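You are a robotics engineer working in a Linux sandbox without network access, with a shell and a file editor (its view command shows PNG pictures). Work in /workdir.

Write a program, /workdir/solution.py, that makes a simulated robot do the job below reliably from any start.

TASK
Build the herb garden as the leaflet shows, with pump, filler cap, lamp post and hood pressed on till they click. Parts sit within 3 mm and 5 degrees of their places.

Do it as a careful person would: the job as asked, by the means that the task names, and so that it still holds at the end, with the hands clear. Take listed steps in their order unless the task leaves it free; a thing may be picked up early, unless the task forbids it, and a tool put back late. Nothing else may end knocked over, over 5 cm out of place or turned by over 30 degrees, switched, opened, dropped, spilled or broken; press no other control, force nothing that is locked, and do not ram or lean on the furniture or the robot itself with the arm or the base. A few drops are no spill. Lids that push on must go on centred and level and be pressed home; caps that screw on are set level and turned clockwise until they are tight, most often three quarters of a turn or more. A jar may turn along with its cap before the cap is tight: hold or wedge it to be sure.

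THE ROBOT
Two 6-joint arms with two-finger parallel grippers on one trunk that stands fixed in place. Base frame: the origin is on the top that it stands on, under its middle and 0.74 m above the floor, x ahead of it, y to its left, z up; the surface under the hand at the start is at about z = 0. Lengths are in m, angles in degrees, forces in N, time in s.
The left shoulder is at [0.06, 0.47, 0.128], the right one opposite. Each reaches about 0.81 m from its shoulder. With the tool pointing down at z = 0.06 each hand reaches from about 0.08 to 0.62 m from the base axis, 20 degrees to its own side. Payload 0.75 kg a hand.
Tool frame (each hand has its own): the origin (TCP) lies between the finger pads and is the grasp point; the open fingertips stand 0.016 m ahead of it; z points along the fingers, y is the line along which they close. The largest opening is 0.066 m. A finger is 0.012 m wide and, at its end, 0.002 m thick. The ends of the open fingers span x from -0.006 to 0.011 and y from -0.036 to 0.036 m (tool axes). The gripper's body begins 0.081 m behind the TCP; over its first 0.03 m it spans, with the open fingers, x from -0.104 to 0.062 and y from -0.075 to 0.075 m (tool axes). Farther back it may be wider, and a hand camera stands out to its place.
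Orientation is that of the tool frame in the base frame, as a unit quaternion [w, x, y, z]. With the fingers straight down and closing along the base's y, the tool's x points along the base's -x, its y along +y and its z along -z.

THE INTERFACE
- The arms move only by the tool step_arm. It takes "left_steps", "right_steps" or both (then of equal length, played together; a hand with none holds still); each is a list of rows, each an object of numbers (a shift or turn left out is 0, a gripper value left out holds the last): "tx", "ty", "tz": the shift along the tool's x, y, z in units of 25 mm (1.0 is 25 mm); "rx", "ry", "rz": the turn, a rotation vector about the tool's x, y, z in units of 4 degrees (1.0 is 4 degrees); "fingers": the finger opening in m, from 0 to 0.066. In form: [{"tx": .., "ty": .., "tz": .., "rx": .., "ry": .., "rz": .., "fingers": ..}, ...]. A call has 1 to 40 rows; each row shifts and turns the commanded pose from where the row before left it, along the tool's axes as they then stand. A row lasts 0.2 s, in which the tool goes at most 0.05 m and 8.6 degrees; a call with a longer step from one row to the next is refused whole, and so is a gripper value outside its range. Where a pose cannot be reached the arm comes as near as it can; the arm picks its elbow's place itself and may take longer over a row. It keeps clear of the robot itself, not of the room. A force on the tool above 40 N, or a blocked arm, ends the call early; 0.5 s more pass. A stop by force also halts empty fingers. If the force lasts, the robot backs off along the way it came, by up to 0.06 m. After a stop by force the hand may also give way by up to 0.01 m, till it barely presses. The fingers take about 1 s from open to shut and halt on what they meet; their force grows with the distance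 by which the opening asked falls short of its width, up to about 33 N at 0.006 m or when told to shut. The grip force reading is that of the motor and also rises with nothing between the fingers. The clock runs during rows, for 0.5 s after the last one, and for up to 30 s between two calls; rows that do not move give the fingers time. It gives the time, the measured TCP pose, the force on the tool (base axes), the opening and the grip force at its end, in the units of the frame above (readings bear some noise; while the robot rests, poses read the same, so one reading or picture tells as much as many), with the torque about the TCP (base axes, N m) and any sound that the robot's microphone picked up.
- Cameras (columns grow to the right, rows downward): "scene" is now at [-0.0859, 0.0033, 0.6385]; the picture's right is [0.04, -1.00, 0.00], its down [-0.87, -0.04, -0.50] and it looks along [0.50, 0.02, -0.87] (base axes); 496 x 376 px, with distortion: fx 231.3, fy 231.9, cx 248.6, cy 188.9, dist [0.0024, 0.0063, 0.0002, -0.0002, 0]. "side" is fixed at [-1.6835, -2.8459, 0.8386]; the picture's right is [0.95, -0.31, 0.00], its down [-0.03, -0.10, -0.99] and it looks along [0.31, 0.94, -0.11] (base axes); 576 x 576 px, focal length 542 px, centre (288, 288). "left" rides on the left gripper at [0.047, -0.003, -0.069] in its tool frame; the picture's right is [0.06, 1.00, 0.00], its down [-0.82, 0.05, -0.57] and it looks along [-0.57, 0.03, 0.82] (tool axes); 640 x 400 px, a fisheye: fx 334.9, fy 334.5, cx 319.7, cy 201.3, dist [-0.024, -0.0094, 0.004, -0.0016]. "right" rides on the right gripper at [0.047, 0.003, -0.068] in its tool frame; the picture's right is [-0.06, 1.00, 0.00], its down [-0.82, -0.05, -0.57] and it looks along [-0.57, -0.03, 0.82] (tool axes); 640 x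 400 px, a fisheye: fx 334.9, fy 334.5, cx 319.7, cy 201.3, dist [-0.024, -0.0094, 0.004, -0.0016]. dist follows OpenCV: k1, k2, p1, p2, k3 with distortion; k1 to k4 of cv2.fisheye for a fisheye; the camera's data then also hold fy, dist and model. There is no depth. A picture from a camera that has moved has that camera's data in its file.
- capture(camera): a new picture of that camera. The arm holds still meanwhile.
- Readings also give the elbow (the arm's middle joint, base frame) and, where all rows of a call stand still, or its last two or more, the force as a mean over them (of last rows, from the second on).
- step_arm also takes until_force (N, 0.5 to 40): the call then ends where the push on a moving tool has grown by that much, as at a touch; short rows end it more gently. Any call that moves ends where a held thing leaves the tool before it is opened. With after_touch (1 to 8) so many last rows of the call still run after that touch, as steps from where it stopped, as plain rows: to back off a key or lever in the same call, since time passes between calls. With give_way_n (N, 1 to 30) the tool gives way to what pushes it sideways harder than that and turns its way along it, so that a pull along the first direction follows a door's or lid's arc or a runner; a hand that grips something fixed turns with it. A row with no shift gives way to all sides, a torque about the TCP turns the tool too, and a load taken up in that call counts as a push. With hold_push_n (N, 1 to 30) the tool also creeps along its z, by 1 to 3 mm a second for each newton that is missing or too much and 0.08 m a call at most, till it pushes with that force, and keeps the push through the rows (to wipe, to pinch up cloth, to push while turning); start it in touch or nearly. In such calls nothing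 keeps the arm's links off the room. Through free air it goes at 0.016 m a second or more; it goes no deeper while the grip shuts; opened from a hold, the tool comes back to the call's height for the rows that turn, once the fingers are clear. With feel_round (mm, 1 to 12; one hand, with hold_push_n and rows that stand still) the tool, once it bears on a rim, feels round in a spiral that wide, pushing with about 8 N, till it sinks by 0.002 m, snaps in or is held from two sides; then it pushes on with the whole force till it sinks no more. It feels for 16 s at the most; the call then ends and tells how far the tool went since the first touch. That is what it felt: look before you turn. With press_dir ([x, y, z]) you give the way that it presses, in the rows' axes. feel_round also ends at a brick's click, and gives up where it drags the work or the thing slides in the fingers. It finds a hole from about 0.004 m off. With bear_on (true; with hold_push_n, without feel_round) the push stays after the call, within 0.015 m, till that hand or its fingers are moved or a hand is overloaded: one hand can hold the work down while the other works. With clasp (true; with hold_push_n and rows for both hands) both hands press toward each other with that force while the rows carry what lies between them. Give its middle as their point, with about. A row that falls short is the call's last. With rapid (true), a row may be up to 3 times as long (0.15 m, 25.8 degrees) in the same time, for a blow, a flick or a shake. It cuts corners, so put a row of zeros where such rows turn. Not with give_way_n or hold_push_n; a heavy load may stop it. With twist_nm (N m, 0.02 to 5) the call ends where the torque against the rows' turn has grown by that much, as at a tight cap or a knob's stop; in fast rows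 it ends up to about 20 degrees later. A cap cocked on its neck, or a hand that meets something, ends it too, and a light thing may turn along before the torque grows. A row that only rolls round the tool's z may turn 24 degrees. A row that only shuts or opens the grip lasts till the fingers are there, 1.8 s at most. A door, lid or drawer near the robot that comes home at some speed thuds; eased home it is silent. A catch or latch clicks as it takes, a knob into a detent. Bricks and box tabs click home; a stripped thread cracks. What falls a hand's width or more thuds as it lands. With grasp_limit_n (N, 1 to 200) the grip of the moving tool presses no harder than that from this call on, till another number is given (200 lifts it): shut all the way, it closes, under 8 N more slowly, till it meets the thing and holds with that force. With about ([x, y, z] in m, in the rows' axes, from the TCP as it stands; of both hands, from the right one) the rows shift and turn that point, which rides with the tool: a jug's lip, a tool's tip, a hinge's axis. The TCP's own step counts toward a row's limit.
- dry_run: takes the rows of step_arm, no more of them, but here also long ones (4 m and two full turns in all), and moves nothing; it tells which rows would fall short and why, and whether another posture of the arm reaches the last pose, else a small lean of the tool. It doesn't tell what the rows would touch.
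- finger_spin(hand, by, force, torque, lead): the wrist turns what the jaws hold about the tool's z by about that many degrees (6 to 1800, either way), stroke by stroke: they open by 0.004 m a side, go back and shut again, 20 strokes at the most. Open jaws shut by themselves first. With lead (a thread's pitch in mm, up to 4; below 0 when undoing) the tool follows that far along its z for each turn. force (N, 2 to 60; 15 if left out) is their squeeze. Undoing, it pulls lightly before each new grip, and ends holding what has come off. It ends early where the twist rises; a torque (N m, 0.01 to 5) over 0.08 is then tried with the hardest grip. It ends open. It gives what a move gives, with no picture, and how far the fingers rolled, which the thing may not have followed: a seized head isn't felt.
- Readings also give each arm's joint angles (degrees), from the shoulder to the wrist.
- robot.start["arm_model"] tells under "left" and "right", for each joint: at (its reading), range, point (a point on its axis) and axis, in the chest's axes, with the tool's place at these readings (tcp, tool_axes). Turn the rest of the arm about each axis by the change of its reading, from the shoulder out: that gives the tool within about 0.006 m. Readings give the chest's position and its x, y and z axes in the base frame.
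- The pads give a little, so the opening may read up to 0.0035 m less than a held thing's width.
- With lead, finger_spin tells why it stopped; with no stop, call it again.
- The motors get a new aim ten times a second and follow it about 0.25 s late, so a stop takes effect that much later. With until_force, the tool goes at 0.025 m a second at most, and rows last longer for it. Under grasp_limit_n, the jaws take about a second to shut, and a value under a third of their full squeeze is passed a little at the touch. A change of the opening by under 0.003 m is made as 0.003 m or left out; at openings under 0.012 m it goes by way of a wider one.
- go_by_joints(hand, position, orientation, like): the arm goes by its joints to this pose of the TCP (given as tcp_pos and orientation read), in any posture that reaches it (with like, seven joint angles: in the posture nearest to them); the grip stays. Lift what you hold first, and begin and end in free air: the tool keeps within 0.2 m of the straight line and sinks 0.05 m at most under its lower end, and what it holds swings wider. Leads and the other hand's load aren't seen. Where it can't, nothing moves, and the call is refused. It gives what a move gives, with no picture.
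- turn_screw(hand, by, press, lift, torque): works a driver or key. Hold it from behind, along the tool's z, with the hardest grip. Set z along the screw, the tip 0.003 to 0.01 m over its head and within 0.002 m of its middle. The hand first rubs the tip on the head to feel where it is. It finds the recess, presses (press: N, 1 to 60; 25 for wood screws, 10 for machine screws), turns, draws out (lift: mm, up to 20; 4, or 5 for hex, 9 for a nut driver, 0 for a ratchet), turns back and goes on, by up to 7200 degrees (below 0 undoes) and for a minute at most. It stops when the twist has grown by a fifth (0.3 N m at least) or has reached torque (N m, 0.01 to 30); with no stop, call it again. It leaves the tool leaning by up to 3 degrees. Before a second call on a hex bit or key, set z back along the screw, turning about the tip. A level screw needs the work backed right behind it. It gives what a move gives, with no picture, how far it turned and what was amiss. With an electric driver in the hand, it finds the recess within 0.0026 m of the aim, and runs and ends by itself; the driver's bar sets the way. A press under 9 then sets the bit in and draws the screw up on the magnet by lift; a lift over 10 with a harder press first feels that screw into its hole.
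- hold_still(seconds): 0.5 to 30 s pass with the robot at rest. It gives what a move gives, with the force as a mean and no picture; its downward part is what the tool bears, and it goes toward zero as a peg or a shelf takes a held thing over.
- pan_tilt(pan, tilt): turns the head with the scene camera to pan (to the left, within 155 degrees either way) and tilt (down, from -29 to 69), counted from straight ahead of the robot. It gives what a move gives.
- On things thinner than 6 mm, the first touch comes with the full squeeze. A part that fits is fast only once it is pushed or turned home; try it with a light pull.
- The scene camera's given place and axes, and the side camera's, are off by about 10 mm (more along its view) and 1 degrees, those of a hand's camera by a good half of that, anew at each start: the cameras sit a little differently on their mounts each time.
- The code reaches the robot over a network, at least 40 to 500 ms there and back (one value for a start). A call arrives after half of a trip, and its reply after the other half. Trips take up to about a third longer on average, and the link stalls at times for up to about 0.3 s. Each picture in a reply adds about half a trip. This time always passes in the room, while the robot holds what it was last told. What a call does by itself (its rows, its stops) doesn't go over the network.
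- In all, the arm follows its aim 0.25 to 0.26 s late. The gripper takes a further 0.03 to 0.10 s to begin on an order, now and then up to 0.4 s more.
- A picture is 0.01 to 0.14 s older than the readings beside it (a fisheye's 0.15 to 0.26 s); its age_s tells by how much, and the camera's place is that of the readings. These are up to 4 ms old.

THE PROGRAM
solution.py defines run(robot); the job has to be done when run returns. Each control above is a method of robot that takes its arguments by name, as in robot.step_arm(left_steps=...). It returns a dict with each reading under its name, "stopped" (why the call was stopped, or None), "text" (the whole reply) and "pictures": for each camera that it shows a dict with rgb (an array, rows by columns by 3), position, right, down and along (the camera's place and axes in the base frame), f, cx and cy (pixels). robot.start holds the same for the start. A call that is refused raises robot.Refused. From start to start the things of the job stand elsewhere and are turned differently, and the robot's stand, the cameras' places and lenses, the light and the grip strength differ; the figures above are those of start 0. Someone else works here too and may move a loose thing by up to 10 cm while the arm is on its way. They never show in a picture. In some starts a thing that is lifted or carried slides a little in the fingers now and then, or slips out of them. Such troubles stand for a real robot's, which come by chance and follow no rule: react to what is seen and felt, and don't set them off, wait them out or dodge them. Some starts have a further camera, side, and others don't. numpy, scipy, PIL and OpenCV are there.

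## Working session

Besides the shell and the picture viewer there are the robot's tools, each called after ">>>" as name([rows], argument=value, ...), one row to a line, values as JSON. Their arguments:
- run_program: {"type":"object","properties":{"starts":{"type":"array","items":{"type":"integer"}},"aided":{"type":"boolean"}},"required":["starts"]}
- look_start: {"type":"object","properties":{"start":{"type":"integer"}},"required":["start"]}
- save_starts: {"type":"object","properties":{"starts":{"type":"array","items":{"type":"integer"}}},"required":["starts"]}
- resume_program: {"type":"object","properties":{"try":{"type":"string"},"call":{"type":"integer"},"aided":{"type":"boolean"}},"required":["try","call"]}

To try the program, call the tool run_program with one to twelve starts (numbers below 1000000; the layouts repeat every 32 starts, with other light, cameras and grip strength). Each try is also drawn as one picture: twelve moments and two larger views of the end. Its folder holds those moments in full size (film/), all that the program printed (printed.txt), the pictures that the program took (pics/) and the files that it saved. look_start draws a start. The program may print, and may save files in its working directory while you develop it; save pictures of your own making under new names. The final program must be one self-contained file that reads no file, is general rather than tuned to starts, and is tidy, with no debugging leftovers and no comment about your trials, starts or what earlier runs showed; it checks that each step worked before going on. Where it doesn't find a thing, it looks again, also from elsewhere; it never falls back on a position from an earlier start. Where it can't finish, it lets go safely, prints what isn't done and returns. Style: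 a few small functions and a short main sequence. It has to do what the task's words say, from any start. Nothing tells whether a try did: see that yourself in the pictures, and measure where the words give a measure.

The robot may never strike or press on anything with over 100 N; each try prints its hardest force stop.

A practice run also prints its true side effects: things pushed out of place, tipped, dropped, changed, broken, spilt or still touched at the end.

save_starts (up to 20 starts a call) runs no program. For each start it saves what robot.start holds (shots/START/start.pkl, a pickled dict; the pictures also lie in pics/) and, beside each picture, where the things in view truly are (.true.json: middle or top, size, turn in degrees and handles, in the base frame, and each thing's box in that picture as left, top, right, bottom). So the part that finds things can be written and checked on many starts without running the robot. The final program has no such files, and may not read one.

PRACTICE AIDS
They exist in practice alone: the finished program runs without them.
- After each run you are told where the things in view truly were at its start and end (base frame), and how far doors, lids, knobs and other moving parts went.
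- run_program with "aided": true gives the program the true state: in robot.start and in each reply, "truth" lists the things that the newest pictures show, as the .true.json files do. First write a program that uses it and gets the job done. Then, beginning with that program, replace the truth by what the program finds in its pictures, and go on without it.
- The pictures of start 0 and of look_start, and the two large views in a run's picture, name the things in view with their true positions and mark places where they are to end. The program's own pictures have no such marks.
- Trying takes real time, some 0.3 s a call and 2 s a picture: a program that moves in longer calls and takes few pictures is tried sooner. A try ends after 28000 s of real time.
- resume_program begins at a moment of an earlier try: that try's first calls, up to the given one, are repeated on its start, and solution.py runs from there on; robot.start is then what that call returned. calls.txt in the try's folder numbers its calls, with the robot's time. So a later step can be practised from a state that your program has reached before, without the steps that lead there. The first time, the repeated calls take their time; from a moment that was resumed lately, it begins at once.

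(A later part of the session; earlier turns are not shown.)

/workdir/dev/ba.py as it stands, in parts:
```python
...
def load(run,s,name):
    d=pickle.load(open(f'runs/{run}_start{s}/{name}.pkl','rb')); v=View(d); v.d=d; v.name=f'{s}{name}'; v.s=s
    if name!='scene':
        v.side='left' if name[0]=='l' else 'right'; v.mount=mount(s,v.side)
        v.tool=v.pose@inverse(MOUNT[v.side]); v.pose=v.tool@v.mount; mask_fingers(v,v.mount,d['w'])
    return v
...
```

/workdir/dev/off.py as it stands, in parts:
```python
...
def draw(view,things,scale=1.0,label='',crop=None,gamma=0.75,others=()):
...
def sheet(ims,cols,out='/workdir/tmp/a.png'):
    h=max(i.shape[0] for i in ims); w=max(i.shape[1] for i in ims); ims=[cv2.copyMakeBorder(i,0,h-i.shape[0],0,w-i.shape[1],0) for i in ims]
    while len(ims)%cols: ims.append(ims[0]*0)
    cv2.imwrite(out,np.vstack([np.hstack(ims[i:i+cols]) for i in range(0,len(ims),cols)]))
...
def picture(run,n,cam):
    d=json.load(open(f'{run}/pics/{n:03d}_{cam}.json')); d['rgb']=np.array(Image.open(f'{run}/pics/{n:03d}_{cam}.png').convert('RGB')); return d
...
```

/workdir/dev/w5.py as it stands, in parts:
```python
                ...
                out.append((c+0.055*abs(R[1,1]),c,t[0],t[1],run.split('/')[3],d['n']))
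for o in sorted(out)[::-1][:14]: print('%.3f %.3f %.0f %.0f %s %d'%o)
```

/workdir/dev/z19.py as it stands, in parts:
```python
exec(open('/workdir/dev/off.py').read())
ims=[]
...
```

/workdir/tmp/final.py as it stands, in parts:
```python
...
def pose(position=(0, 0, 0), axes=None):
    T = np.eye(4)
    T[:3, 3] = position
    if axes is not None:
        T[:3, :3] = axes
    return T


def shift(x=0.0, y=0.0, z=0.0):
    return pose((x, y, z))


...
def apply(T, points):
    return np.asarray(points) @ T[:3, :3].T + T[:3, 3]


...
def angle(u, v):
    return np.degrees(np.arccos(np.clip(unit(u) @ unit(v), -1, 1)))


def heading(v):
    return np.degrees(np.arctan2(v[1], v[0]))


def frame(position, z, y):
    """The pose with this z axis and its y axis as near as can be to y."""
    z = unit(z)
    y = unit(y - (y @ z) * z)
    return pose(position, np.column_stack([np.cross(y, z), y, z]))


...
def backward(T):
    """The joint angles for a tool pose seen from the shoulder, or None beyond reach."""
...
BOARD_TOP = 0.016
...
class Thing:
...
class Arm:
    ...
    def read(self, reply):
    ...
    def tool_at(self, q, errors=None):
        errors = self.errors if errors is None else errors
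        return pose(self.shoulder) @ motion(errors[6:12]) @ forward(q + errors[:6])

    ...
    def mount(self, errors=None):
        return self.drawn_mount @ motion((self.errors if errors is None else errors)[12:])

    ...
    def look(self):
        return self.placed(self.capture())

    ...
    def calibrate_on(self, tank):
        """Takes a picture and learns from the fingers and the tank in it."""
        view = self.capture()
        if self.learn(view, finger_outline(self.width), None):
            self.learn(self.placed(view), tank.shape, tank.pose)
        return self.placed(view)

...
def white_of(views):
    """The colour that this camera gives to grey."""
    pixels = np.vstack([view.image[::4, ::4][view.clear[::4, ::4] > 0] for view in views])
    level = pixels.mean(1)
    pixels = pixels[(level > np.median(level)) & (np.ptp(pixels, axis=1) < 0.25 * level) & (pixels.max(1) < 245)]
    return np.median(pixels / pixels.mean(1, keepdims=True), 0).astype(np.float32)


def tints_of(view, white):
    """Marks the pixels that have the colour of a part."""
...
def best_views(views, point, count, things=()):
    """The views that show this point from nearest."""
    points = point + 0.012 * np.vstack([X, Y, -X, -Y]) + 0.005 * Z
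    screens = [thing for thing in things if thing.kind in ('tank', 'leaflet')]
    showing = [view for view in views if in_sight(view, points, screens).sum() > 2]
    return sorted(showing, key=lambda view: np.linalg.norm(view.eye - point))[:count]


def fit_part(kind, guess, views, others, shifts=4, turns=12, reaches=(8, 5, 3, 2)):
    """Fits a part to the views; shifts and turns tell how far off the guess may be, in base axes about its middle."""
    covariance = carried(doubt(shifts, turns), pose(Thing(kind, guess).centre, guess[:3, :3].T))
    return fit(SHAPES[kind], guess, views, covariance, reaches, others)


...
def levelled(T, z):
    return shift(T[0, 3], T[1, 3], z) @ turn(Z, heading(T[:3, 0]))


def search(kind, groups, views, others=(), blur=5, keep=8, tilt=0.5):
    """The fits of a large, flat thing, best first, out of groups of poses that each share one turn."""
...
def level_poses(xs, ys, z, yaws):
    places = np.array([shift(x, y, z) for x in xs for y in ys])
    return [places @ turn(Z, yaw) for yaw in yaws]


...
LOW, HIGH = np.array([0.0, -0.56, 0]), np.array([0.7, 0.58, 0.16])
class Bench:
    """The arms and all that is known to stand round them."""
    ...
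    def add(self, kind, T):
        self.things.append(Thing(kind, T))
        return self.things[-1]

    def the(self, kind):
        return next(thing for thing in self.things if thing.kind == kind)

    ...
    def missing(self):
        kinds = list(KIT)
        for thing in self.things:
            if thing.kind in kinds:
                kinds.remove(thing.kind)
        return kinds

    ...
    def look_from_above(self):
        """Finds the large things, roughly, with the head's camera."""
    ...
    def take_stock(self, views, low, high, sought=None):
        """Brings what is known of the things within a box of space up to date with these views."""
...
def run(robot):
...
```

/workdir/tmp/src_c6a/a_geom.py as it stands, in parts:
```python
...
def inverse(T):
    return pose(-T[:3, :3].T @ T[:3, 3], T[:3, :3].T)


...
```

```bash
cd /workdir && cat src/c_view.py src/d_parts.py
```

```text
# ---------------------------------------------------------------- pictures

def sample(image, uv, mode=cv2.INTER_LINEAR):
    flat = np.asarray(uv, np.float32).reshape(-1, 2)
    padded = np.vstack([flat, np.zeros((1024 - len(flat) % 1024, 2), np.float32)]).reshape(-1, 1024, 2)
    values = cv2.remap(image, padded, None, mode, borderMode=cv2.BORDER_CONSTANT)
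    return values.reshape((-1,) + image.shape[2:])[:len(flat)].reshape(np.shape(uv)[:-1] + image.shape[2:])


class View:
    """A picture with its camera's lens and pose; clear marks the pixels that show the room."""

    def __init__(self, picture):
        self.focal = np.array([picture['f'], picture.get('fy', picture['f'])])
        self.centre = np.array([picture['cx'], picture['cy']])
        self.fisheye = picture.get('model') == 'fisheye'
        self.bend = np.asarray(picture.get('dist', np.zeros(5)), float)
        self.pose = frame(picture['position'], picture['along'], np.array(picture['down'], float))
        self.image = cv2.GaussianBlur(picture['rgb'].astype(np.float32), (0, 0), 0.8)
        self.clear = np.zeros(self.image.shape[:2], np.uint8)
        self.clear[3:-3, 3:-3] = 1
        if self.fisheye:
            row, column = np.indices(self.clear.shape)
            self.clear[np.hypot(column - self.centre[0], row - self.centre[1]) > 325] = 0

    @property
    def eye(self):
        return self.pose[:3, 3]

    def project(self, points):
        local = apply(inverse(self.pose), points)
        r, k = np.hypot(local[..., 0], local[..., 1]) + 1e-12, self.bend
        if self.fisheye:
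            a = np.minimum(np.arctan2(r, local[..., 2]), 1.4)
            b = a * a
            a = a * (1 + b * (k[0] + b * (k[1] + b * (k[2] + b * k[3]))))
        else:
            a = np.minimum(r / np.maximum(local[..., 2], 1e-6), 2.2)
            a = a * (1 + a * a * (k[0] + a * a * k[1]))
        return self.centre + self.focal * local[..., :2] * (a / r)[..., None]

    def shows(self, uv):
        return sample(self.clear, uv, cv2.INTER_NEAREST) > 0

    def cover(self, outline, grow):
        """Marks what lies within this closed line of points as hidden."""
        points = np.vstack([np.linspace(a, b, 8) for a, b in zip(outline, np.roll(outline, -1, 0))])
        uv = [self.project(points).round().astype(np.int32)]
        cv2.fillPoly(self.clear, uv, 0)
        cv2.polylines(self.clear, uv, True, 0, 2 * grow)

    def edge_maps(self, blur):
        """For eight directions, how near each pixel is to an edge that runs that way."""
        gx, gy = cv2.Sobel(self.image, -1, 1, 0, scale=0.125), cv2.Sobel(self.image, -1, 0, 1, scale=0.125)
        xx, yy, xy = (gx * gx).sum(2), (gy * gy).sum(2), (gx * gy).sum(2)
        size = np.sqrt(xx + yy)
        crisp = np.clip((size - cv2.blur(size, (9, 9)) - 0.7) / 3, 0, 1) * self.clear
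        way = 0.5 * np.arctan2(2 * xy, xx - yy) + np.pi / 2
        disc = cv2.getStructuringElement(cv2.MORPH_ELLIPSE, (blur | 1, blur | 1))
        maps = [(255 * crisp * (np.abs(np.cos(way - k * np.pi / 8)) > 0.95)).astype(np.uint8) for k in range(8)]
        return np.array([cv2.blur(cv2.dilate(cv2.blur(m, (2, 2)), disc), (blur | 1, blur | 1)) for m in maps])


# ---------------------------------------------------------------- shapes

def rectangle(x0, x1, y0, y1, z):
    return np.array([[x0, y0, z], [x1, y0, z], [x1, y1, z], [x0, y1, z]]) / 1000


def circle(radius, z, x=0.0, y=0.0):
    a = np.arange(24) * np.pi / 12
    return np.c_[x + radius * np.cos(a), y + radius * np.sin(a), np.full(24, z)] / 1000


class Shape:
    """Convex solids and the edges that they show, built from sizes in millimetres.

    The outline of a dark shape has to be so much darker inside; in a gloom under that brightness any edge will do."""

    def __init__(self, spacing, dark=0, gloom=60):
        self.spacing, self.dark, self.gloom = spacing / 1000, dark, gloom
        self.edges = np.zeros((0, 4, 3))
        self.sharp = np.zeros(0, bool)
        self.solids = []
        self.skin = np.zeros((0, 3))

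    def edge(self, a, b, face, other_face, sharp=True):
        count = max(1, round(np.linalg.norm(b - a) / self.spacing))
        points = np.linspace(a, b, 2 * count + 1)[1::2]
        rest = np.broadcast_to([unit(b - a), face, other_face], (count, 3, 3))
        self.edges = np.concatenate([self.edges, np.concatenate([points[:, None], rest], 1)])
        self.sharp = np.r_[self.sharp, np.full(count, sharp)]

    def mark(self, ring, face=Z):
        for a, b in zip(ring, np.roll(ring, -1, 0)):
            self.edge(a, b, face, face)
        return self

    def bore(self, ring):
        """The mouth of a hole, of which only the near side shows well."""
        for a, b in zip(ring, np.roll(ring, -1, 0)):
            self.edge(a, b, Z, unit(np.cross(Z, b - a)), sharp=False)
        return self

    def loft(self, low, high, drawn='low side high', solid=True):
        following = np.roll(np.arange(len(low)), -1)
        faces = unit(np.cross(low[following] - low, high - low))
        for i, j in enumerate(following):
            if 'low' in drawn:
                self.edge(low[i], low[j], faces[i], -Z)
            if 'high' in drawn:
                self.edge(high[i], high[j], faces[i], Z)
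            if 'side' in drawn:
                self.edge(low[j], high[j], faces[i], faces[j], sharp=len(low) == 4)
        if solid:
            normals = np.vstack([faces, -Z, Z])
            self.solids.append((normals, (normals * np.vstack([low, low[0], high[0]])).sum(1)))
            for ring in np.linspace(low, high, 2 + int((high - low)[0, 2] / (4 * self.spacing))):
                self.skin = np.vstack([self.skin, self.dots(ring)])
        return self

    def dots(self, ring):
        if len(ring) > 8:
            return ring[::2]
        return np.vstack([np.linspace(a, b, 1 + int(np.linalg.norm(b - a) / (4 * self.spacing)), endpoint=False)
                          for a, b in zip(ring, np.roll(ring, -1, 0))])

    def box(self, x0, x1, y0, y1, z0, z1, **how):
        return self.loft(rectangle(x0, x1, y0, y1, z0), rectangle(x0, x1, y0, y1, z1), **how)

    def cone(self, r0, r1, z0, z1, x=0.0, y=0.0, **how):
        return self.loft(circle(r0, z0, x, y), circle(r1, z1, x, y), **how)

    def distance(self, points):
        """How far the points are outside the shape at least; below zero inside it."""
        return np.min([(points @ normals.T - offsets).max(-1) for normals, offsets in self.solids], 0)

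    def hides(self, eye, points, margin=-0.0004):
        hidden = np.zeros(len(points), bool)
        for normals, offsets in self.solids:
            rate = (points - eye) @ normals.T
            t = (offsets + margin - normals @ eye) / np.where(np.abs(rate) < 1e-12, 1e-12, rate)
            enter, leave = np.where(rate < 0, t, 0).max(1), np.where(rate >= 0, t, 1).min(1)
            hidden |= np.minimum(leave, 1) > np.maximum(enter, 0)
        return hidden

    def seen_from(self, eye):
        """The edge points in sight, their directions, and the outward directions of those on the outline."""
        front = np.einsum('nk,njk->nj', eye - self.edges[:, 0], self.edges[:, 2:]) > 0
        outline = front[:, 0] != front[:, 1]
        chosen = np.flatnonzero(outline | (self.sharp & front.any(1)))
        chosen = chosen[~self.hides(eye, self.edges[chosen, 0])]
        edges = self.edges[chosen]
        return edges[:, 0], edges[:, 1], (edges[:, 2] + edges[:, 3]) * outline[chosen, None]


# ---------------------------------------------------------------- fitting shapes to pictures

Fit = namedtuple('Fit', 'pose information share count')


def in_sight(view, points, others):
    """Which of these points the view shows, with other things in the way."""
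    seen = view.shows(view.project(points))
    if seen.any():
        middle = points[seen].mean(0) - view.eye
        width = np.linalg.norm(points[seen] - view.eye - middle, axis=1).max()
        for other in others:
            offset = other.middle - view.eye
            along = np.clip(offset @ middle / (middle @ middle), 0, 1)
            if np.linalg.norm(offset - along * middle) < other.radius + width:
                back = inverse(other.pose)
                seen &= ~other.shape.hides(apply(back, view.eye), apply(back, points))
    return seen


def edges_in_sight(shape, T, view, others=()):
    edges = shape.seen_from(apply(inverse(T), view.eye))
    seen = in_sight(view, apply(T, edges[0]), others)
    return [values[seen] for values in edges]


def match_edges(view, shape, T, edges, reach):
    """Per edge point: its pixels per step of the pose, the pixels to the picture's edge, and that edge's strength."""
    points, tangents, outward = edges
    across = unit(np.cross(points - apply(inverse(T), view.eye), tangents))
    uv, ahead, aside = view.project(apply(T, [points, points + 1e-4 * tangents, points + 1e-4 * across]))
    along = unit(ahead - uv)
    normal = np.c_[along[:, 1], -along[:, 0]]
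    scale = ((aside - uv) * normal).sum(1) / 1e-4
    offsets = np.arange(-reach - 2.0, reach + 3)
    line = uv[:, None] + offsets[:, None] * normal[:, None]
    before, middle, after = sample(view.image, [line + k * along[:, None] for k in (-1.5, 0, 1.5)])
    profile = (before + middle + after) / 3
    slope = (profile[:, 2:] - profile[:, :-2]) / 2
    size = np.linalg.norm(slope, axis=2)
    if shape.dark:
        way = np.sign((outward * across).sum(1) * scale)[:, None]
        gloomy = profile[:, 1:-1].mean(2) < shape.gloom
        size = np.where(way == 0, size, np.maximum(way * slope.mean(2) - shape.dark, size * gloomy))
    a, b, c = size[:, :-2], size[:, 1:-1], size[:, 2:]
    slant = np.linalg.norm(after - before, axis=2)[:, 2:-2] / 3
    strength = np.maximum(b - slant, 0) * (b >= a) * (b > c) * view.shows(line[:, 2:-2])
    place = offsets[2:-2] + np.clip(0.5 * (a - c) / np.minimum(a - 2 * b + c, -1e-6), -0.5, 0.5)
    best = np.arange(len(points)), np.argmax(np.minimum(strength, 10) * np.exp(-(1.3 * place / reach) ** 2), 1)
    return scale[:, None] * np.c_[across, np.cross(points, across)], place[best], strength[best]


def doubt(shifts, turns):
    """The covariance of a pose, from its standard errors in millimetres and degrees."""
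    return np.diag(np.r_[np.ones(3) * shifts * 0.001, np.ones(3) * np.radians(turns)] ** 2)


def carried(covariance, T):
    """The covariance of a pose, given that of another pose T that is fixed in its frame."""
    R = T[:3, :3]
    lever = np.block([[R, np.cross(np.eye(3), T[:3, 3]) @ R], [np.zeros((3, 3)), R]])
    return lever @ covariance @ lever.T


def fit(shape, guess, views, covariance, reaches=(8, 5, 3, 2), others=()):
    """The pose near the guess that lays the shape's edges on those of the pictures."""
    T, prior = guess, inverse(covariance)
    for reach in reaches:
        shown = [(view, edges_in_sight(shape, T, view, others)) for view in views]
        matches = [match_edges(view, shape, T, edges, reach) for view, edges in shown if len(edges[0])]
        if not matches:
            return Fit(guess, np.zeros((6, 6)), 0.0, 0)
        J, miss, strength = (np.concatenate(values) for values in zip(*matches))
        step, pull = np.zeros(6), prior @ step_of(inverse(guess) @ T)
        for _ in range(3):
            weight = 0.7 * (strength > 1.5) * np.minimum(strength / 8, 1) / (1 + ((miss - J @ step) * 4 / reach) ** 2)
            information = J.T @ (J * weight[:, None])
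            step = np.linalg.solve(information + prior, J.T @ (weight * miss) - pull)
        T = T @ motion(step)
    near = np.abs(miss - J @ step) < np.clip(0.0005 * np.linalg.norm(J[:, :3], axis=1), 1.2, 2)
    return Fit(T, information, float(np.mean(near & (strength > 1.5))), len(miss))


def edge_support(view, maps, edges, poses):
    """For many poses at once: how well these edge points lie on edges of the picture, and the share in view."""
    few = slice(None, None, 1 + len(edges[0]) // 120)
    ends = np.array([edges[0][few], edges[0][few] + 0.002 * edges[1][few]], np.float32)
    support, shown = [], []
    for some in np.array_split(np.asarray(poses, np.float32), 1 + len(poses) // 500):
        uv, ahead = view.project(ends[:, None] @ some[:, :3, :3].transpose(0, 2, 1) + some[:, None, :3, 3])
        way = np.round(np.arctan2(*(ahead - uv).T[::-1]).T * 8 / np.pi).astype(int) % 8
        seen = view.shows(uv)
        column, row = (uv.round().astype(int) * seen[..., None]).transpose(2, 0, 1)
        support.append((maps[way, row, column] * seen).mean(1) / 255)
        shown.append(seen.mean(1))
    return np.concatenate(support), np.concatenate(shown)


def scatter(T, covariance, count):
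    """Poses spread round T."""
    steps = np.random.default_rng(0).normal(size=(count, 6)) @ np.linalg.cholesky(covariance).T
    poses = np.tile(np.eye(4), (count, 1, 1))
    poses[:, :3, :3], poses[:, :3, 3] = Rotation.from_rotvec(steps[:, 3:]).as_matrix(), steps[:, :3]
    return T @ poses


def fit_from_afar(shape, guess, view, covariance, count=4000):
    """Like fit, for a guess that is too far off for the nearest edges to be the right ones."""
    poses = scatter(guess, covariance, count)
    support, shown = edge_support(view, view.edge_maps(15), shape.seen_from(apply(inverse(guess), view.eye)), poses)
    starts = poses[np.argsort(-support / (shown + 0.3))[:10]]
    fits = [fit(shape, T, [view], covariance, (24, 16, 12, 8, 5, 3)) for T in starts]
    best = max(fits, key=lambda found: found.share * found.count ** 0.3)
    return fit(shape, best.pose, [view], covariance)


# ---------------------------------------------------------------- the kit
# Each shape has its origin under the middle of its foot as it stands in the finished garden.

BOARD_TOP = 0.016
HOLES = (-118, -56, 56, 118)


def tank_shape():
    shape = Shape(5).box(-62, 62, -155, 155, 0, 75, solid=False).mark(rectangle(-58, 58, -151, 151, 75))
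    for wall in ((-62, -58, -155, 155, 0, 75), (58, 62, -155, 155, 0, 75), (-62, 62, -155, -151, 0, 75),
                 (-62, 62, 151, 155, 0, 75), (-58, 58, -151, 151, 0, 6)):
        shape.box(*wall, drawn='')
    shape.spacing = 0.003
    shape.box(-3.2, 35, -24.3, 24.3, 6, 9.5, solid=False).mark(rectangle(1.3, 30.5, -19.7, 19.7, 9.5))
    shape.cone(12.8, 12.8, 6, 29, x=-43, drawn='side high').mark(circle(9.3, 29, -43))
    return shape.box(62, 89, -18, 18, 0, 75).mark(rectangle(70.7, 81.3, -10.4, 10.4, 75))


def deck_shape():
    shape = Shape(5).box(-62, 62, -155, 155, 8, 12, drawn='high').box(-57, 57, -150, 150, 0, 8, drawn='')
    shape.cone(16, 16, 12, 34, drawn='side high').mark(circle(12.7, 34)).mark(circle(6.2, 12, -43)[::2])
    for y in HOLES:
        shape.mark(circle(19.2, 12, 0, y))
    return shape


def post_ring(z):
    half = np.array([(7, -10.4), (7, 10.4), (5.4, 12), (-5.4, 12)])
    return np.c_[np.vstack([half, -half]), np.full(8, z)] / 1000


def hood_shape():
    shape = Shape(4).box(-101, -51, -135, 135, 0, 15).mark(rectangle(-82, -70, -122, 122, 15))
    return shape.box(-51, -13, -12, 12, 1, 14).box(-12.8, 12.8, -17.8, 17.8, -1, 22)


SHAPES = {
    'tank': tank_shape(),
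    'pump': Shape(2, dark=2.5).box(-15, 15, -20, 20, 0, 34).cone(5, 5, 34, 46, drawn='side high'),
    'float': Shape(2).cone(9, 9, 0, 34.5, drawn='side high').cone(2.9, 2.9, 34.5, 88, drawn='side high'),
    'deck': deck_shape(),
    'cap': Shape(2).cone(19.4, 19.4, 0, 14).mark(circle(16.5, 0), -Z),
    'pot': Shape(2.5, dark=2.5).cone(14.7, 18.2, 0, 40, drawn='low side').cone(23.4, 23.4, 40, 51).bore(circle(16, 51)),
    'plug': Shape(2.5, dark=2.5).cone(11.3, 14.7, 0, 58).mark(circle(4, 58)[::2]),
    'dome': Shape(2.5).cone(27, 27, 0, 28.3).cone(27, 18, 28.3, 40, drawn='side high'),
    'post': Shape(2).box(-5, 5, -10, 10, 0, 25).loft(post_ring(25), post_ring(250)),
    'post top': Shape(1).loft(post_ring(240), post_ring(250), drawn='high'),
    'hood': hood_shape(),
    'stand': Shape(3).cone(14, 14, 0, 10),
    'board': Shape(12).box(-160, 160, -430, 430, 0, 16, drawn='high'),
    'leaflet': Shape(10).loft(rectangle(0, 175, -210, 210, 0), rectangle(170, 175, -210, 210, 243)),
}


class Thing:
    def __init__(self, kind, T, shape=None):
        self.kind, self.pose, self.shape = kind, T, shape or SHAPES[kind]
        self.centre = (self.shape.skin.min(0) + self.shape.skin.max(0)) / 2
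        self.radius = np.linalg.norm(self.shape.skin - self.centre, axis=1).max()
        self.clicked, self.in_doubt, self.tried, self.pushes = False, False, [], 0

    @property
    def middle(self):
        return apply(self.pose, self.centre)


def surroundings():
    """The bench, the walls, the neighbouring bench and the robot's own feet and mast."""
    blocks = [(-300, 900, -900, 900, -50, 0), (-300, 900, 600, 700, 0, 900), (738, 900, -900, 900, 0, 900),
              (100, 900, -900, -620, 0, 150), (500, 900, -900, -620, 0, 280), (-110, 40, -40, 40, 0, 700)]
    shapes = [Shape(500).box(*block, drawn='') for block in blocks] + [Shape(20).cone(54, 54, 0, 15, drawn='')]
    for y in (-470, 470):
        shapes.append(Shape(20).cone(110, 108, 0, 25, 60, y, drawn='').cone(80, 68, 25, 165, 60, y, drawn=''))
    return [Thing('fixed', np.eye(4), shape) for shape in shapes]
```

```bash
cd /workdir && cat > dev/replay.py <<'EOF'
# survey replayed from the pictures of any run (no log needed); cached in tmp/sv/
exec(open('/workdir/dev/off.py').read())
import os
class Tape(Fake):
    Refused=RuntimeError
    def pan_tilt(s,**k): pass
    def capture(s,camera): return {'pictures':{camera:s.next.pop(0)}}
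def joints_of(arm,p):
    T=frame(p['position'],p['along'],np.array(p['down'],float))@inverse(arm.drawn_mount)
    return backward(pose(-arm.shoulder)@T)
def survey_pics(run):
    calls=[l.split() for l in open(run+'/calls.txt')]; calls=[(float(c[1]),c[3]) for c in calls if len(c)==4]
    pics=sorted((int(f.split('/')[-1].split('_')[0]),f.split('_')[-1][:-4]) for f in glob.glob(run+'/pics/*.png')); pics=[p for p in pics if p[0]]
    k=0;out=[]
    for (t,name),(t2,name2),(t3,name3) in zip(calls,calls[1:],calls[2:]):
        if name=='capture':
            out.append(pics[k]); k+=1
            if out[-1][1]=='left' and sum(c=='left' for _,c in out)>8 and (t2-t>14 or sum(c=='left' for _,c in out)==16): break
    return out
def replay(run):
    s=int(run.split('start')[1]); r=Tape(s); b=Bench(r); pics=survey_pics(run); cache='/workdir/tmp/sv/'+run.split('/')[-1]+'.pkl'
    known=pickle.load(open(cache,'rb')) if os.path.exists(cache) else None
    if known:
        for kind,T in known['things']: b.add(kind,T)
        b.built[b.the('tank')],b.origin=None,b.the('tank').pose
    else:
        r.next=[picture(run,n,c) for n,c in pics if c=='scene']; b.look_from_above()
    views=[]
    for arm in b.arms[::-1]:
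        mine=[]
        if known: arm.errors=known[arm.side]
        for n,c in pics:
            if c==arm.side:
                p=picture(run,n,c); arm.q,arm.width=joints_of(arm,p),0.066; r.next=[p]
                mine.append(arm.look() if known else arm.calibrate_on(b.the('tank'))); mine[-1].n=n
        arm.white=white_of(mine)
        for v in mine: v.pose,v.tints=arm.tool_at(v.q)@arm.mount(),tints_of(v,arm.white)
        views+=mine
    for t in b.things:
        if t.kind=='fixed': t.pose=shift(*np.mean([a.errors[6:8] for a in b.arms],0))
    if not known:
        board=b.the('board'); board.pose=levelled(fit_part('board',board.pose,views,b.built,(10,10,1),(.05,.05,1),(12,8,5,3)).pose,0)
        os.makedirs('/workdir/tmp/sv',exist_ok=True)
        pickle.dump(dict(things=[(t.kind,t.pose) for t in b.things if t.kind!='fixed'],**{a.side:a.errors for a in b.arms}),open(cache,'wb'))
    b.W=shift(.2557,-.0008+(.05 if s%32 in(7,10) else 0),BOARD_TOP)@inverse(b.the('tank').pose)
    return b,views
EOF
cat > dev/z20.py <<'EOF'
exec(open('/workdir/dev/replay.py').read())
def note(*a):
    if a[0] in('deck?',): print('  ',*a)
b,views=replay('/workdir/runs/032_start231'); print(len(views),[v.n for v in views])
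b.take_stock(views,LOW,HIGH-0.05*Z); print(b.missing())
for t in b.things:
    if t.kind!='fixed': print(t.kind,apply(b.W,t.middle)*1000,round(angle(t.pose[:3,2],Z)),round(heading(t.pose[:3,0])))
near=best_views(views,np.r_[0.35,0,0.1],3); print([v.n for v in near])
d=[t for t in b.things if t.kind=='deck']
sheet([draw(v,d,0.8,str(v.n),others=b.things) for v in near+best_views(views,np.r_[.44,.05,.03],6)],3)
EOF
time python dev/z20.py
```

```text
31 [8, 11, 14, 16, 19, 21, 24, 26, 29, 31, 34, 36, 39, 41, 44, 47, 51, 54, 57, 59, 62, 65, 67, 70, 72, 75, 77, 80, 82, 84, 87]
   deck? 0.10949868073878628 1516 [ 330.97 -262.12   25.83    0.17   -0.45   79.14]
   deck? 0.0 0 [578.24  71.72  29.35   0.24  69.39  -4.11]
['deck']
tank [269.26  49.22  53.25] 0 0
board [345.76  48.77   8.  ] 0 0
leaflet [612.03  35.9  114.69] 0 0
hood [ 345.61 -318.62   29.23] 1 90
float [411.07 349.49  59.34] 0 -158
cap [405.85 279.2   22.29] 1 0
dome [ 387.17 -161.11   36.27] 1 -123
dome [ 305.06 -161.04   36.02] 0 -166
dome [ 469.37 -161.03   36.21] 1 -174
dome [ 222.85 -161.07   35.67] 0 62
pot [272.12 416.78  40.43] 2 -171
pot [466.31 376.5   40.2 ] 1 -153
pot [256.39 245.94  40.64] 2 154
pot [158.44 209.13  18.84] 79 -135
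pump [348.09 362.07  30.18] 89 40
plug [190.79 524.93  11.24] 87 -179
plug [381.2  447.92  44.17] 1 2
plug [330.04 424.89  44.4 ] 1 -146
plug [272.28 509.89  12.19] 88 86
post [ 345.89 -226.22   30.18] 90 82
stand [411.16 349.48  20.34] 0 -158
[11, 54, 57]
real	1m33.723s
user	1m33.975s
sys	0m2.876s
```

View /workdir/tmp/a.png

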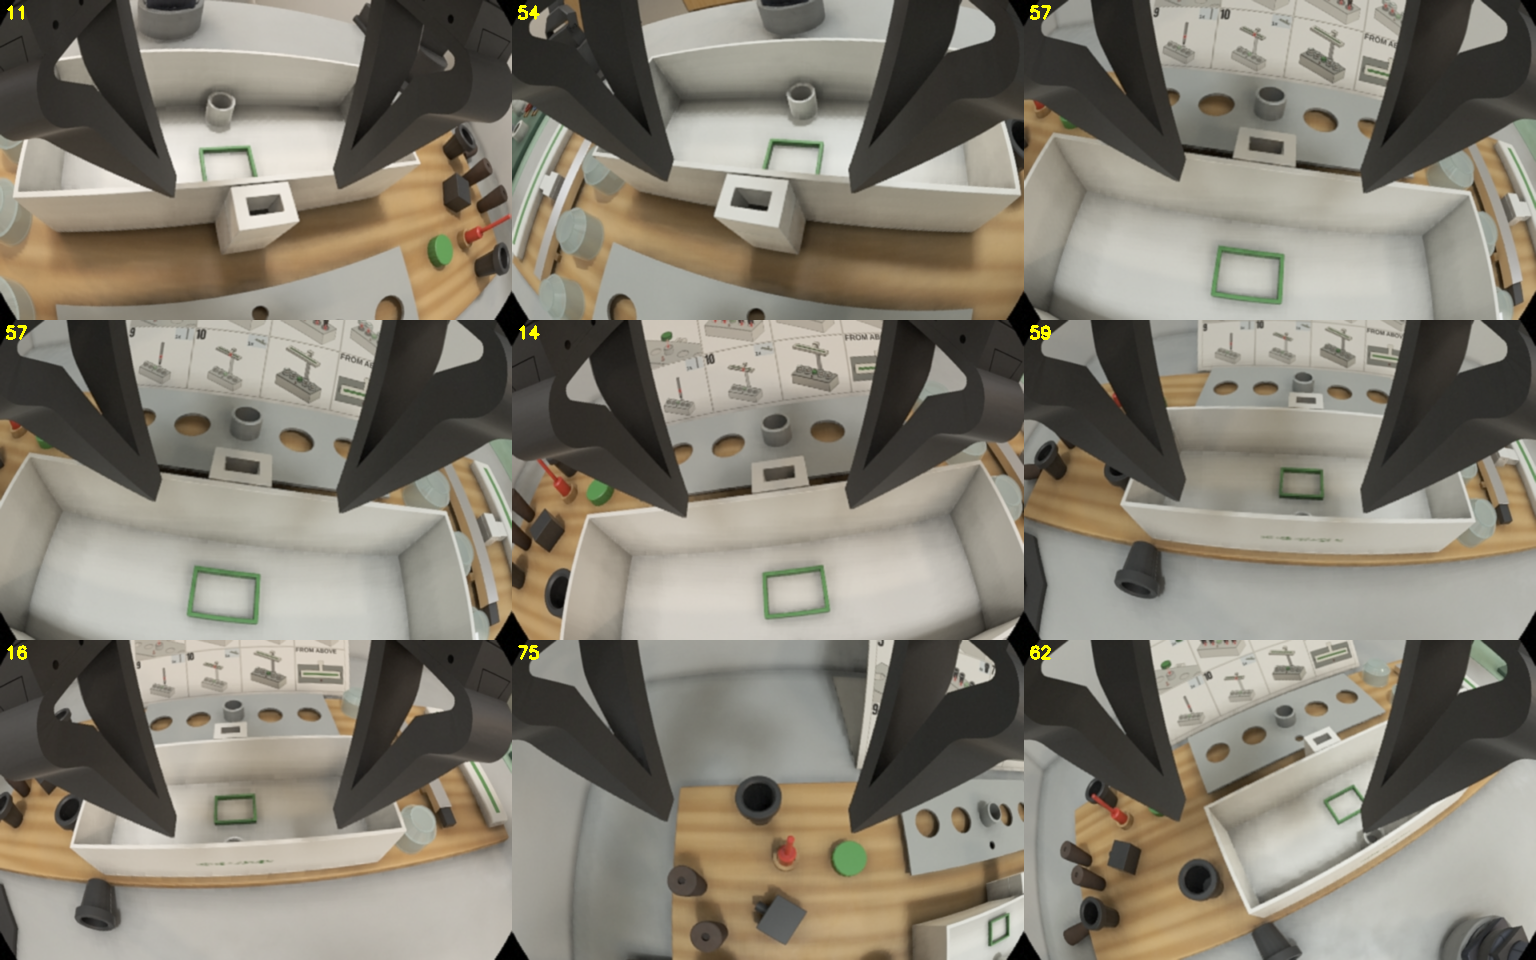

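```bash
cd /workdir
cp -r src tmp/src_030
cat > dev/z21.py <<'EOF'
exec(open('/workdir/dev/replay.py').read())
for run in sorted(r for pat in sys.argv[2:] for r in glob.glob('/workdir/runs/'+pat))[int(sys.argv[1])::2]:
    try:
        t0=time.time(); b,views=replay(run); t1=time.time()
        xs,ys=np.arange(.1,.6,.012),np.arange(-.3,.3,.012); allv=best_views(views,np.r_[.35,0,.1],12); out=[]
        for near in (allv[:3],allv[3:6],allv[6:9]):
            f=search('deck',level_poses(xs,ys,BOARD_TOP,range(-88,92,4)),near,b.things,17,6,.5)[0]
            f=fit_part('deck',f.pose,best_views(views,Thing('deck',f.pose).middle,6,b.things),b.things,3,2)
            p=(b.W@f.pose)[:2,3]*1000; out.append('%.2f(%d,%d)'%(f.share,*p))
        print(run.split('/')[-1],len(views),len(allv),*out,'%.0f %.0f'%(t1-t0,time.time()-t1),flush=True)
    except Exception as e: print(run,'ERR',repr(e),flush=True)
EOF
export OMP_NUM_THREADS=1 OPENBLAS_NUM_THREADS=1
(timeout 1500 python dev/z21.py 0 '032_*' '031_*' '030_*' > tmp/d0.txt 2>&1 &) ; (timeout 1500 python dev/z21.py 1 '032_*' '031_*' '030_*' > tmp/d1.txt 2>&1 &) ; sleep 420; cat tmp/d0.txt tmp/d1.txt
```

```text
030_start200 32 12 0.88(439,0) 0.88(439,0) 0.88(439,0) 7 15
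030_start202 27 12 0.89(439,48) 0.89(439,48) 0.89(439,48) 6 15
030_start204 29 12 0.89(439,0) 0.89(439,0) 0.89(439,0) 6 15
030_start206 29 12 0.92(431,61) 0.92(431,61) 0.92(431,61) 6 15
030_start208 29 12 0.91(439,0) 0.91(439,0) 0.90(439,0) 6 15
030_start210 32 12 0.87(439,0) 0.87(439,0) 0.87(439,0) 6 15
031_start211 32 12 0.89(439,0) 0.89(439,0) 0.89(439,0) 6 15
031_start213 29 12 0.90(440,0) 0.90(440,0) 0.90(440,0) 6 16
031_start215 29 12 0.90(439,-1) 0.90(439,-1) 0.90(439,-1) 7 18
031_start217 29 12 0.91(439,0) 0.91(439,0) 0.91(439,0) 7 17
031_start219 29 12 0.86(441,0) 0.87(439,0) 0.87(439,0) 7 15
031_start222 29 12 0.90(439,0) 0.90(439,0) 0.90(439,0) 7 18
032_start224 29 12 0.91(439,0) 0.91(439,0) 0.91(439,0) 6 16
032_start226 32 12 0.90(440,0) 0.90(440,0) 0.90(440,0) 6 17
032_start228 31 12 0.89(439,0) 0.89(439,0) 0.89(439,0) 7 18
032_start230 29 12 0.15(345,-321) 0.89(439,0) 0.89(439,0) 9 21
032_start234 27 12 0.86(439,49) 0.86(439,49) 0.86(439,49) 9 19
030_start201 30 12 0.84(439,-1) 0.84(439,-1) 0.84(439,-1) 6 16
030_start203 29 12 0.89(439,0) 0.89(439,0) 0.89(439,0) 6 16
030_start205 29 12 0.87(439,0) 0.87(439,0) 0.87(439,0) 6 15
030_start207 32 12 0.88(440,0) 0.88(440,0) 0.88(440,0) 6 15
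030_start209 29 12 0.88(439,0) 0.88(439,0) 0.88(439,0) 6 15
030_start220 32 12 0.89(439,0) 0.89(439,0) 0.89(439,0) 6 15
031_start212 30 12 0.87(439,0) 0.89(438,0) 0.89(438,0) 6 15
031_start214 29 12 0.82(441,0) 0.88(439,0) 0.82(441,0) 7 15
031_start216 32 12 0.88(440,0) 0.89(440,0) 0.90(440,0) 7 16
031_start218 32 12 0.82(440,0) 0.82(440,0) 0.82(440,0) 7 16
031_start221 32 12 0.78(440,0) 0.89(439,0) 0.89(439,0) 7 15
031_start223 29 12 0.89(439,-1) 0.89(439,-1) 0.89(439,-1) 7 17
032_start225 30 12 0.87(439,0) 0.87(439,0) 0.87(439,0) 6 16
032_start227 31 12 0.91(440,0) 0.91(440,0) 0.91(440,0) 6 17
032_start229 32 12 0.89(439,0) 0.89(439,0) 0.89(439,0) 7 17
032_start231 31 12 0.11(330,-255) 0.90(439,49) 0.90(439,49) 1 19
032_start241 32 12 0.89(440,-1) 0.89(440,-1) 0.89(440,-1) 8 23
032_start252 29 12 0.89(439,0) 0.89(439,0) 0.89(439,0) 8 21
```

```bash
cd /workdir && cat > dev/z22.py <<'EOF'
import glob,re
n=0;odd=[]
for f in sorted(glob.glob('/workdir/runs/02[1-9]_*/log.txt')):
    L=open(f).read().split('\n'); state=0
    for i,l in enumerate(L):
        if '=====' in l: state=1 if 'rest' in l else 0; head=l; last=None
        elif state==1 and ' load ' in l: state=2
        elif state==2 and ' lower ' in l: last=l
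        elif state==2 and (' see ' in l or 'TROUBLE' in l):
            state=0
            if last:
                n+=1; h=float(re.search(r'lower ([-\d.]+)',last)[1]); z=[float(x) for x in re.search(r'\[([^\]]*)\]',last)[1].split()]
                if z[2]>4.5: odd.append((f.split('/')[-2],head.split()[4],h,z[:3],l.strip()[:70]))
print(n); [print(*o) for o in odd]
EOF
python dev/z22.py; grep -n "def miss" -A3 dev/*.py | head; cat dev/final.py; cat dev/ed.py
```

```text
175
022_start114 pump 26.05 [2.95, -0.8, 33.68] 140  325.7 see pump 0.07 99 [0.02 0.01 0.01]
022_start120 post 0.0 [1.36, 2.37, 7.02] 729 1466.0 see post 0.18 193 [-0.68 -1.11 -0.2 ]
025_start148 pump 0.0 [-0.76, 0.58, 8.79] 85  220.2 see pump 0.82 143 [1.7  0.64 1.  ]
025_start148 hood 0.0 [2.63, 0.67, 5.79] 518 1073.7 see hood 0.62 207 [ 0.19 -0.46 -0.61]
029_start189 pot 0.0 [0.53, -0.89, 7.41] 311  652.5 see pot 0.43 93 [ 1.83 -0.03 -1.95]
dev/aid.py:21:def miss(arm,T): return (apply(arm.tool,TIP)-apply(T,TIP))*1000
# builds the tidy solution.py from src/
import glob,re,ast,builtins
src=''.join(open(f).read() for f in sorted(glob.glob('/workdir/src/[a-z]_*.py')))
lines=[l for l in src.split('\n') if not re.match(r'\s*(if [^:]*: )?(note|review)\(',l)]
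out='\n'.join(lines); tree=ast.parse(out)
names={n.id for n in ast.walk(tree) if isinstance(n,ast.Name) and isinstance(n.ctx,ast.Load)}
attrs={n.attr for n in ast.walk(tree) if isinstance(n,ast.Attribute) and isinstance(n.ctx,ast.Load)}
defs={n.id for n in ast.walk(tree) if isinstance(n,ast.Name) and not isinstance(n.ctx,ast.Load)}|{n.name for n in ast.walk(tree) if isinstance(n,(ast.FunctionDef,ast.ClassDef,ast.ExceptHandler))}|{n.arg for n in ast.walk(tree) if isinstance(n,ast.arg)}|{(a.asname or a.name) for n in ast.walk(tree) if isinstance(n,(ast.Import,ast.ImportFrom)) for a in n.names}
print('undefined',names-defs-set(dir(builtins))); print('unused',defs-names-attrs-{'_','run','__init__'})
print('long',[(i+1,len(l)) for i,l in enumerate(lines) if len(l)>130])
open('/workdir/tmp/final.py','w').write(out); print(len(lines),'lines')
def sub(f,a,b,n=None):
    import glob
    f=glob.glob('/workdir/src/%s_*.py'%f)[0] if len(f)==1 else f
    s=open(f).read(); assert a in s,(f,a); assert n or s.count(a)==1,(f,a,s.count(a)); open(f,'w').write(s.replace(a,b))
def between(f,a,b,new):
    import glob
    f=glob.glob('/workdir/src/%s_*.py'%f)[0] if len(f)==1 else f
    s=open(f).read(); i=s.index(a); j=s.index(b,i) if b else len(s); open(f,'w').write(s[:i]+new+s[j:])
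```

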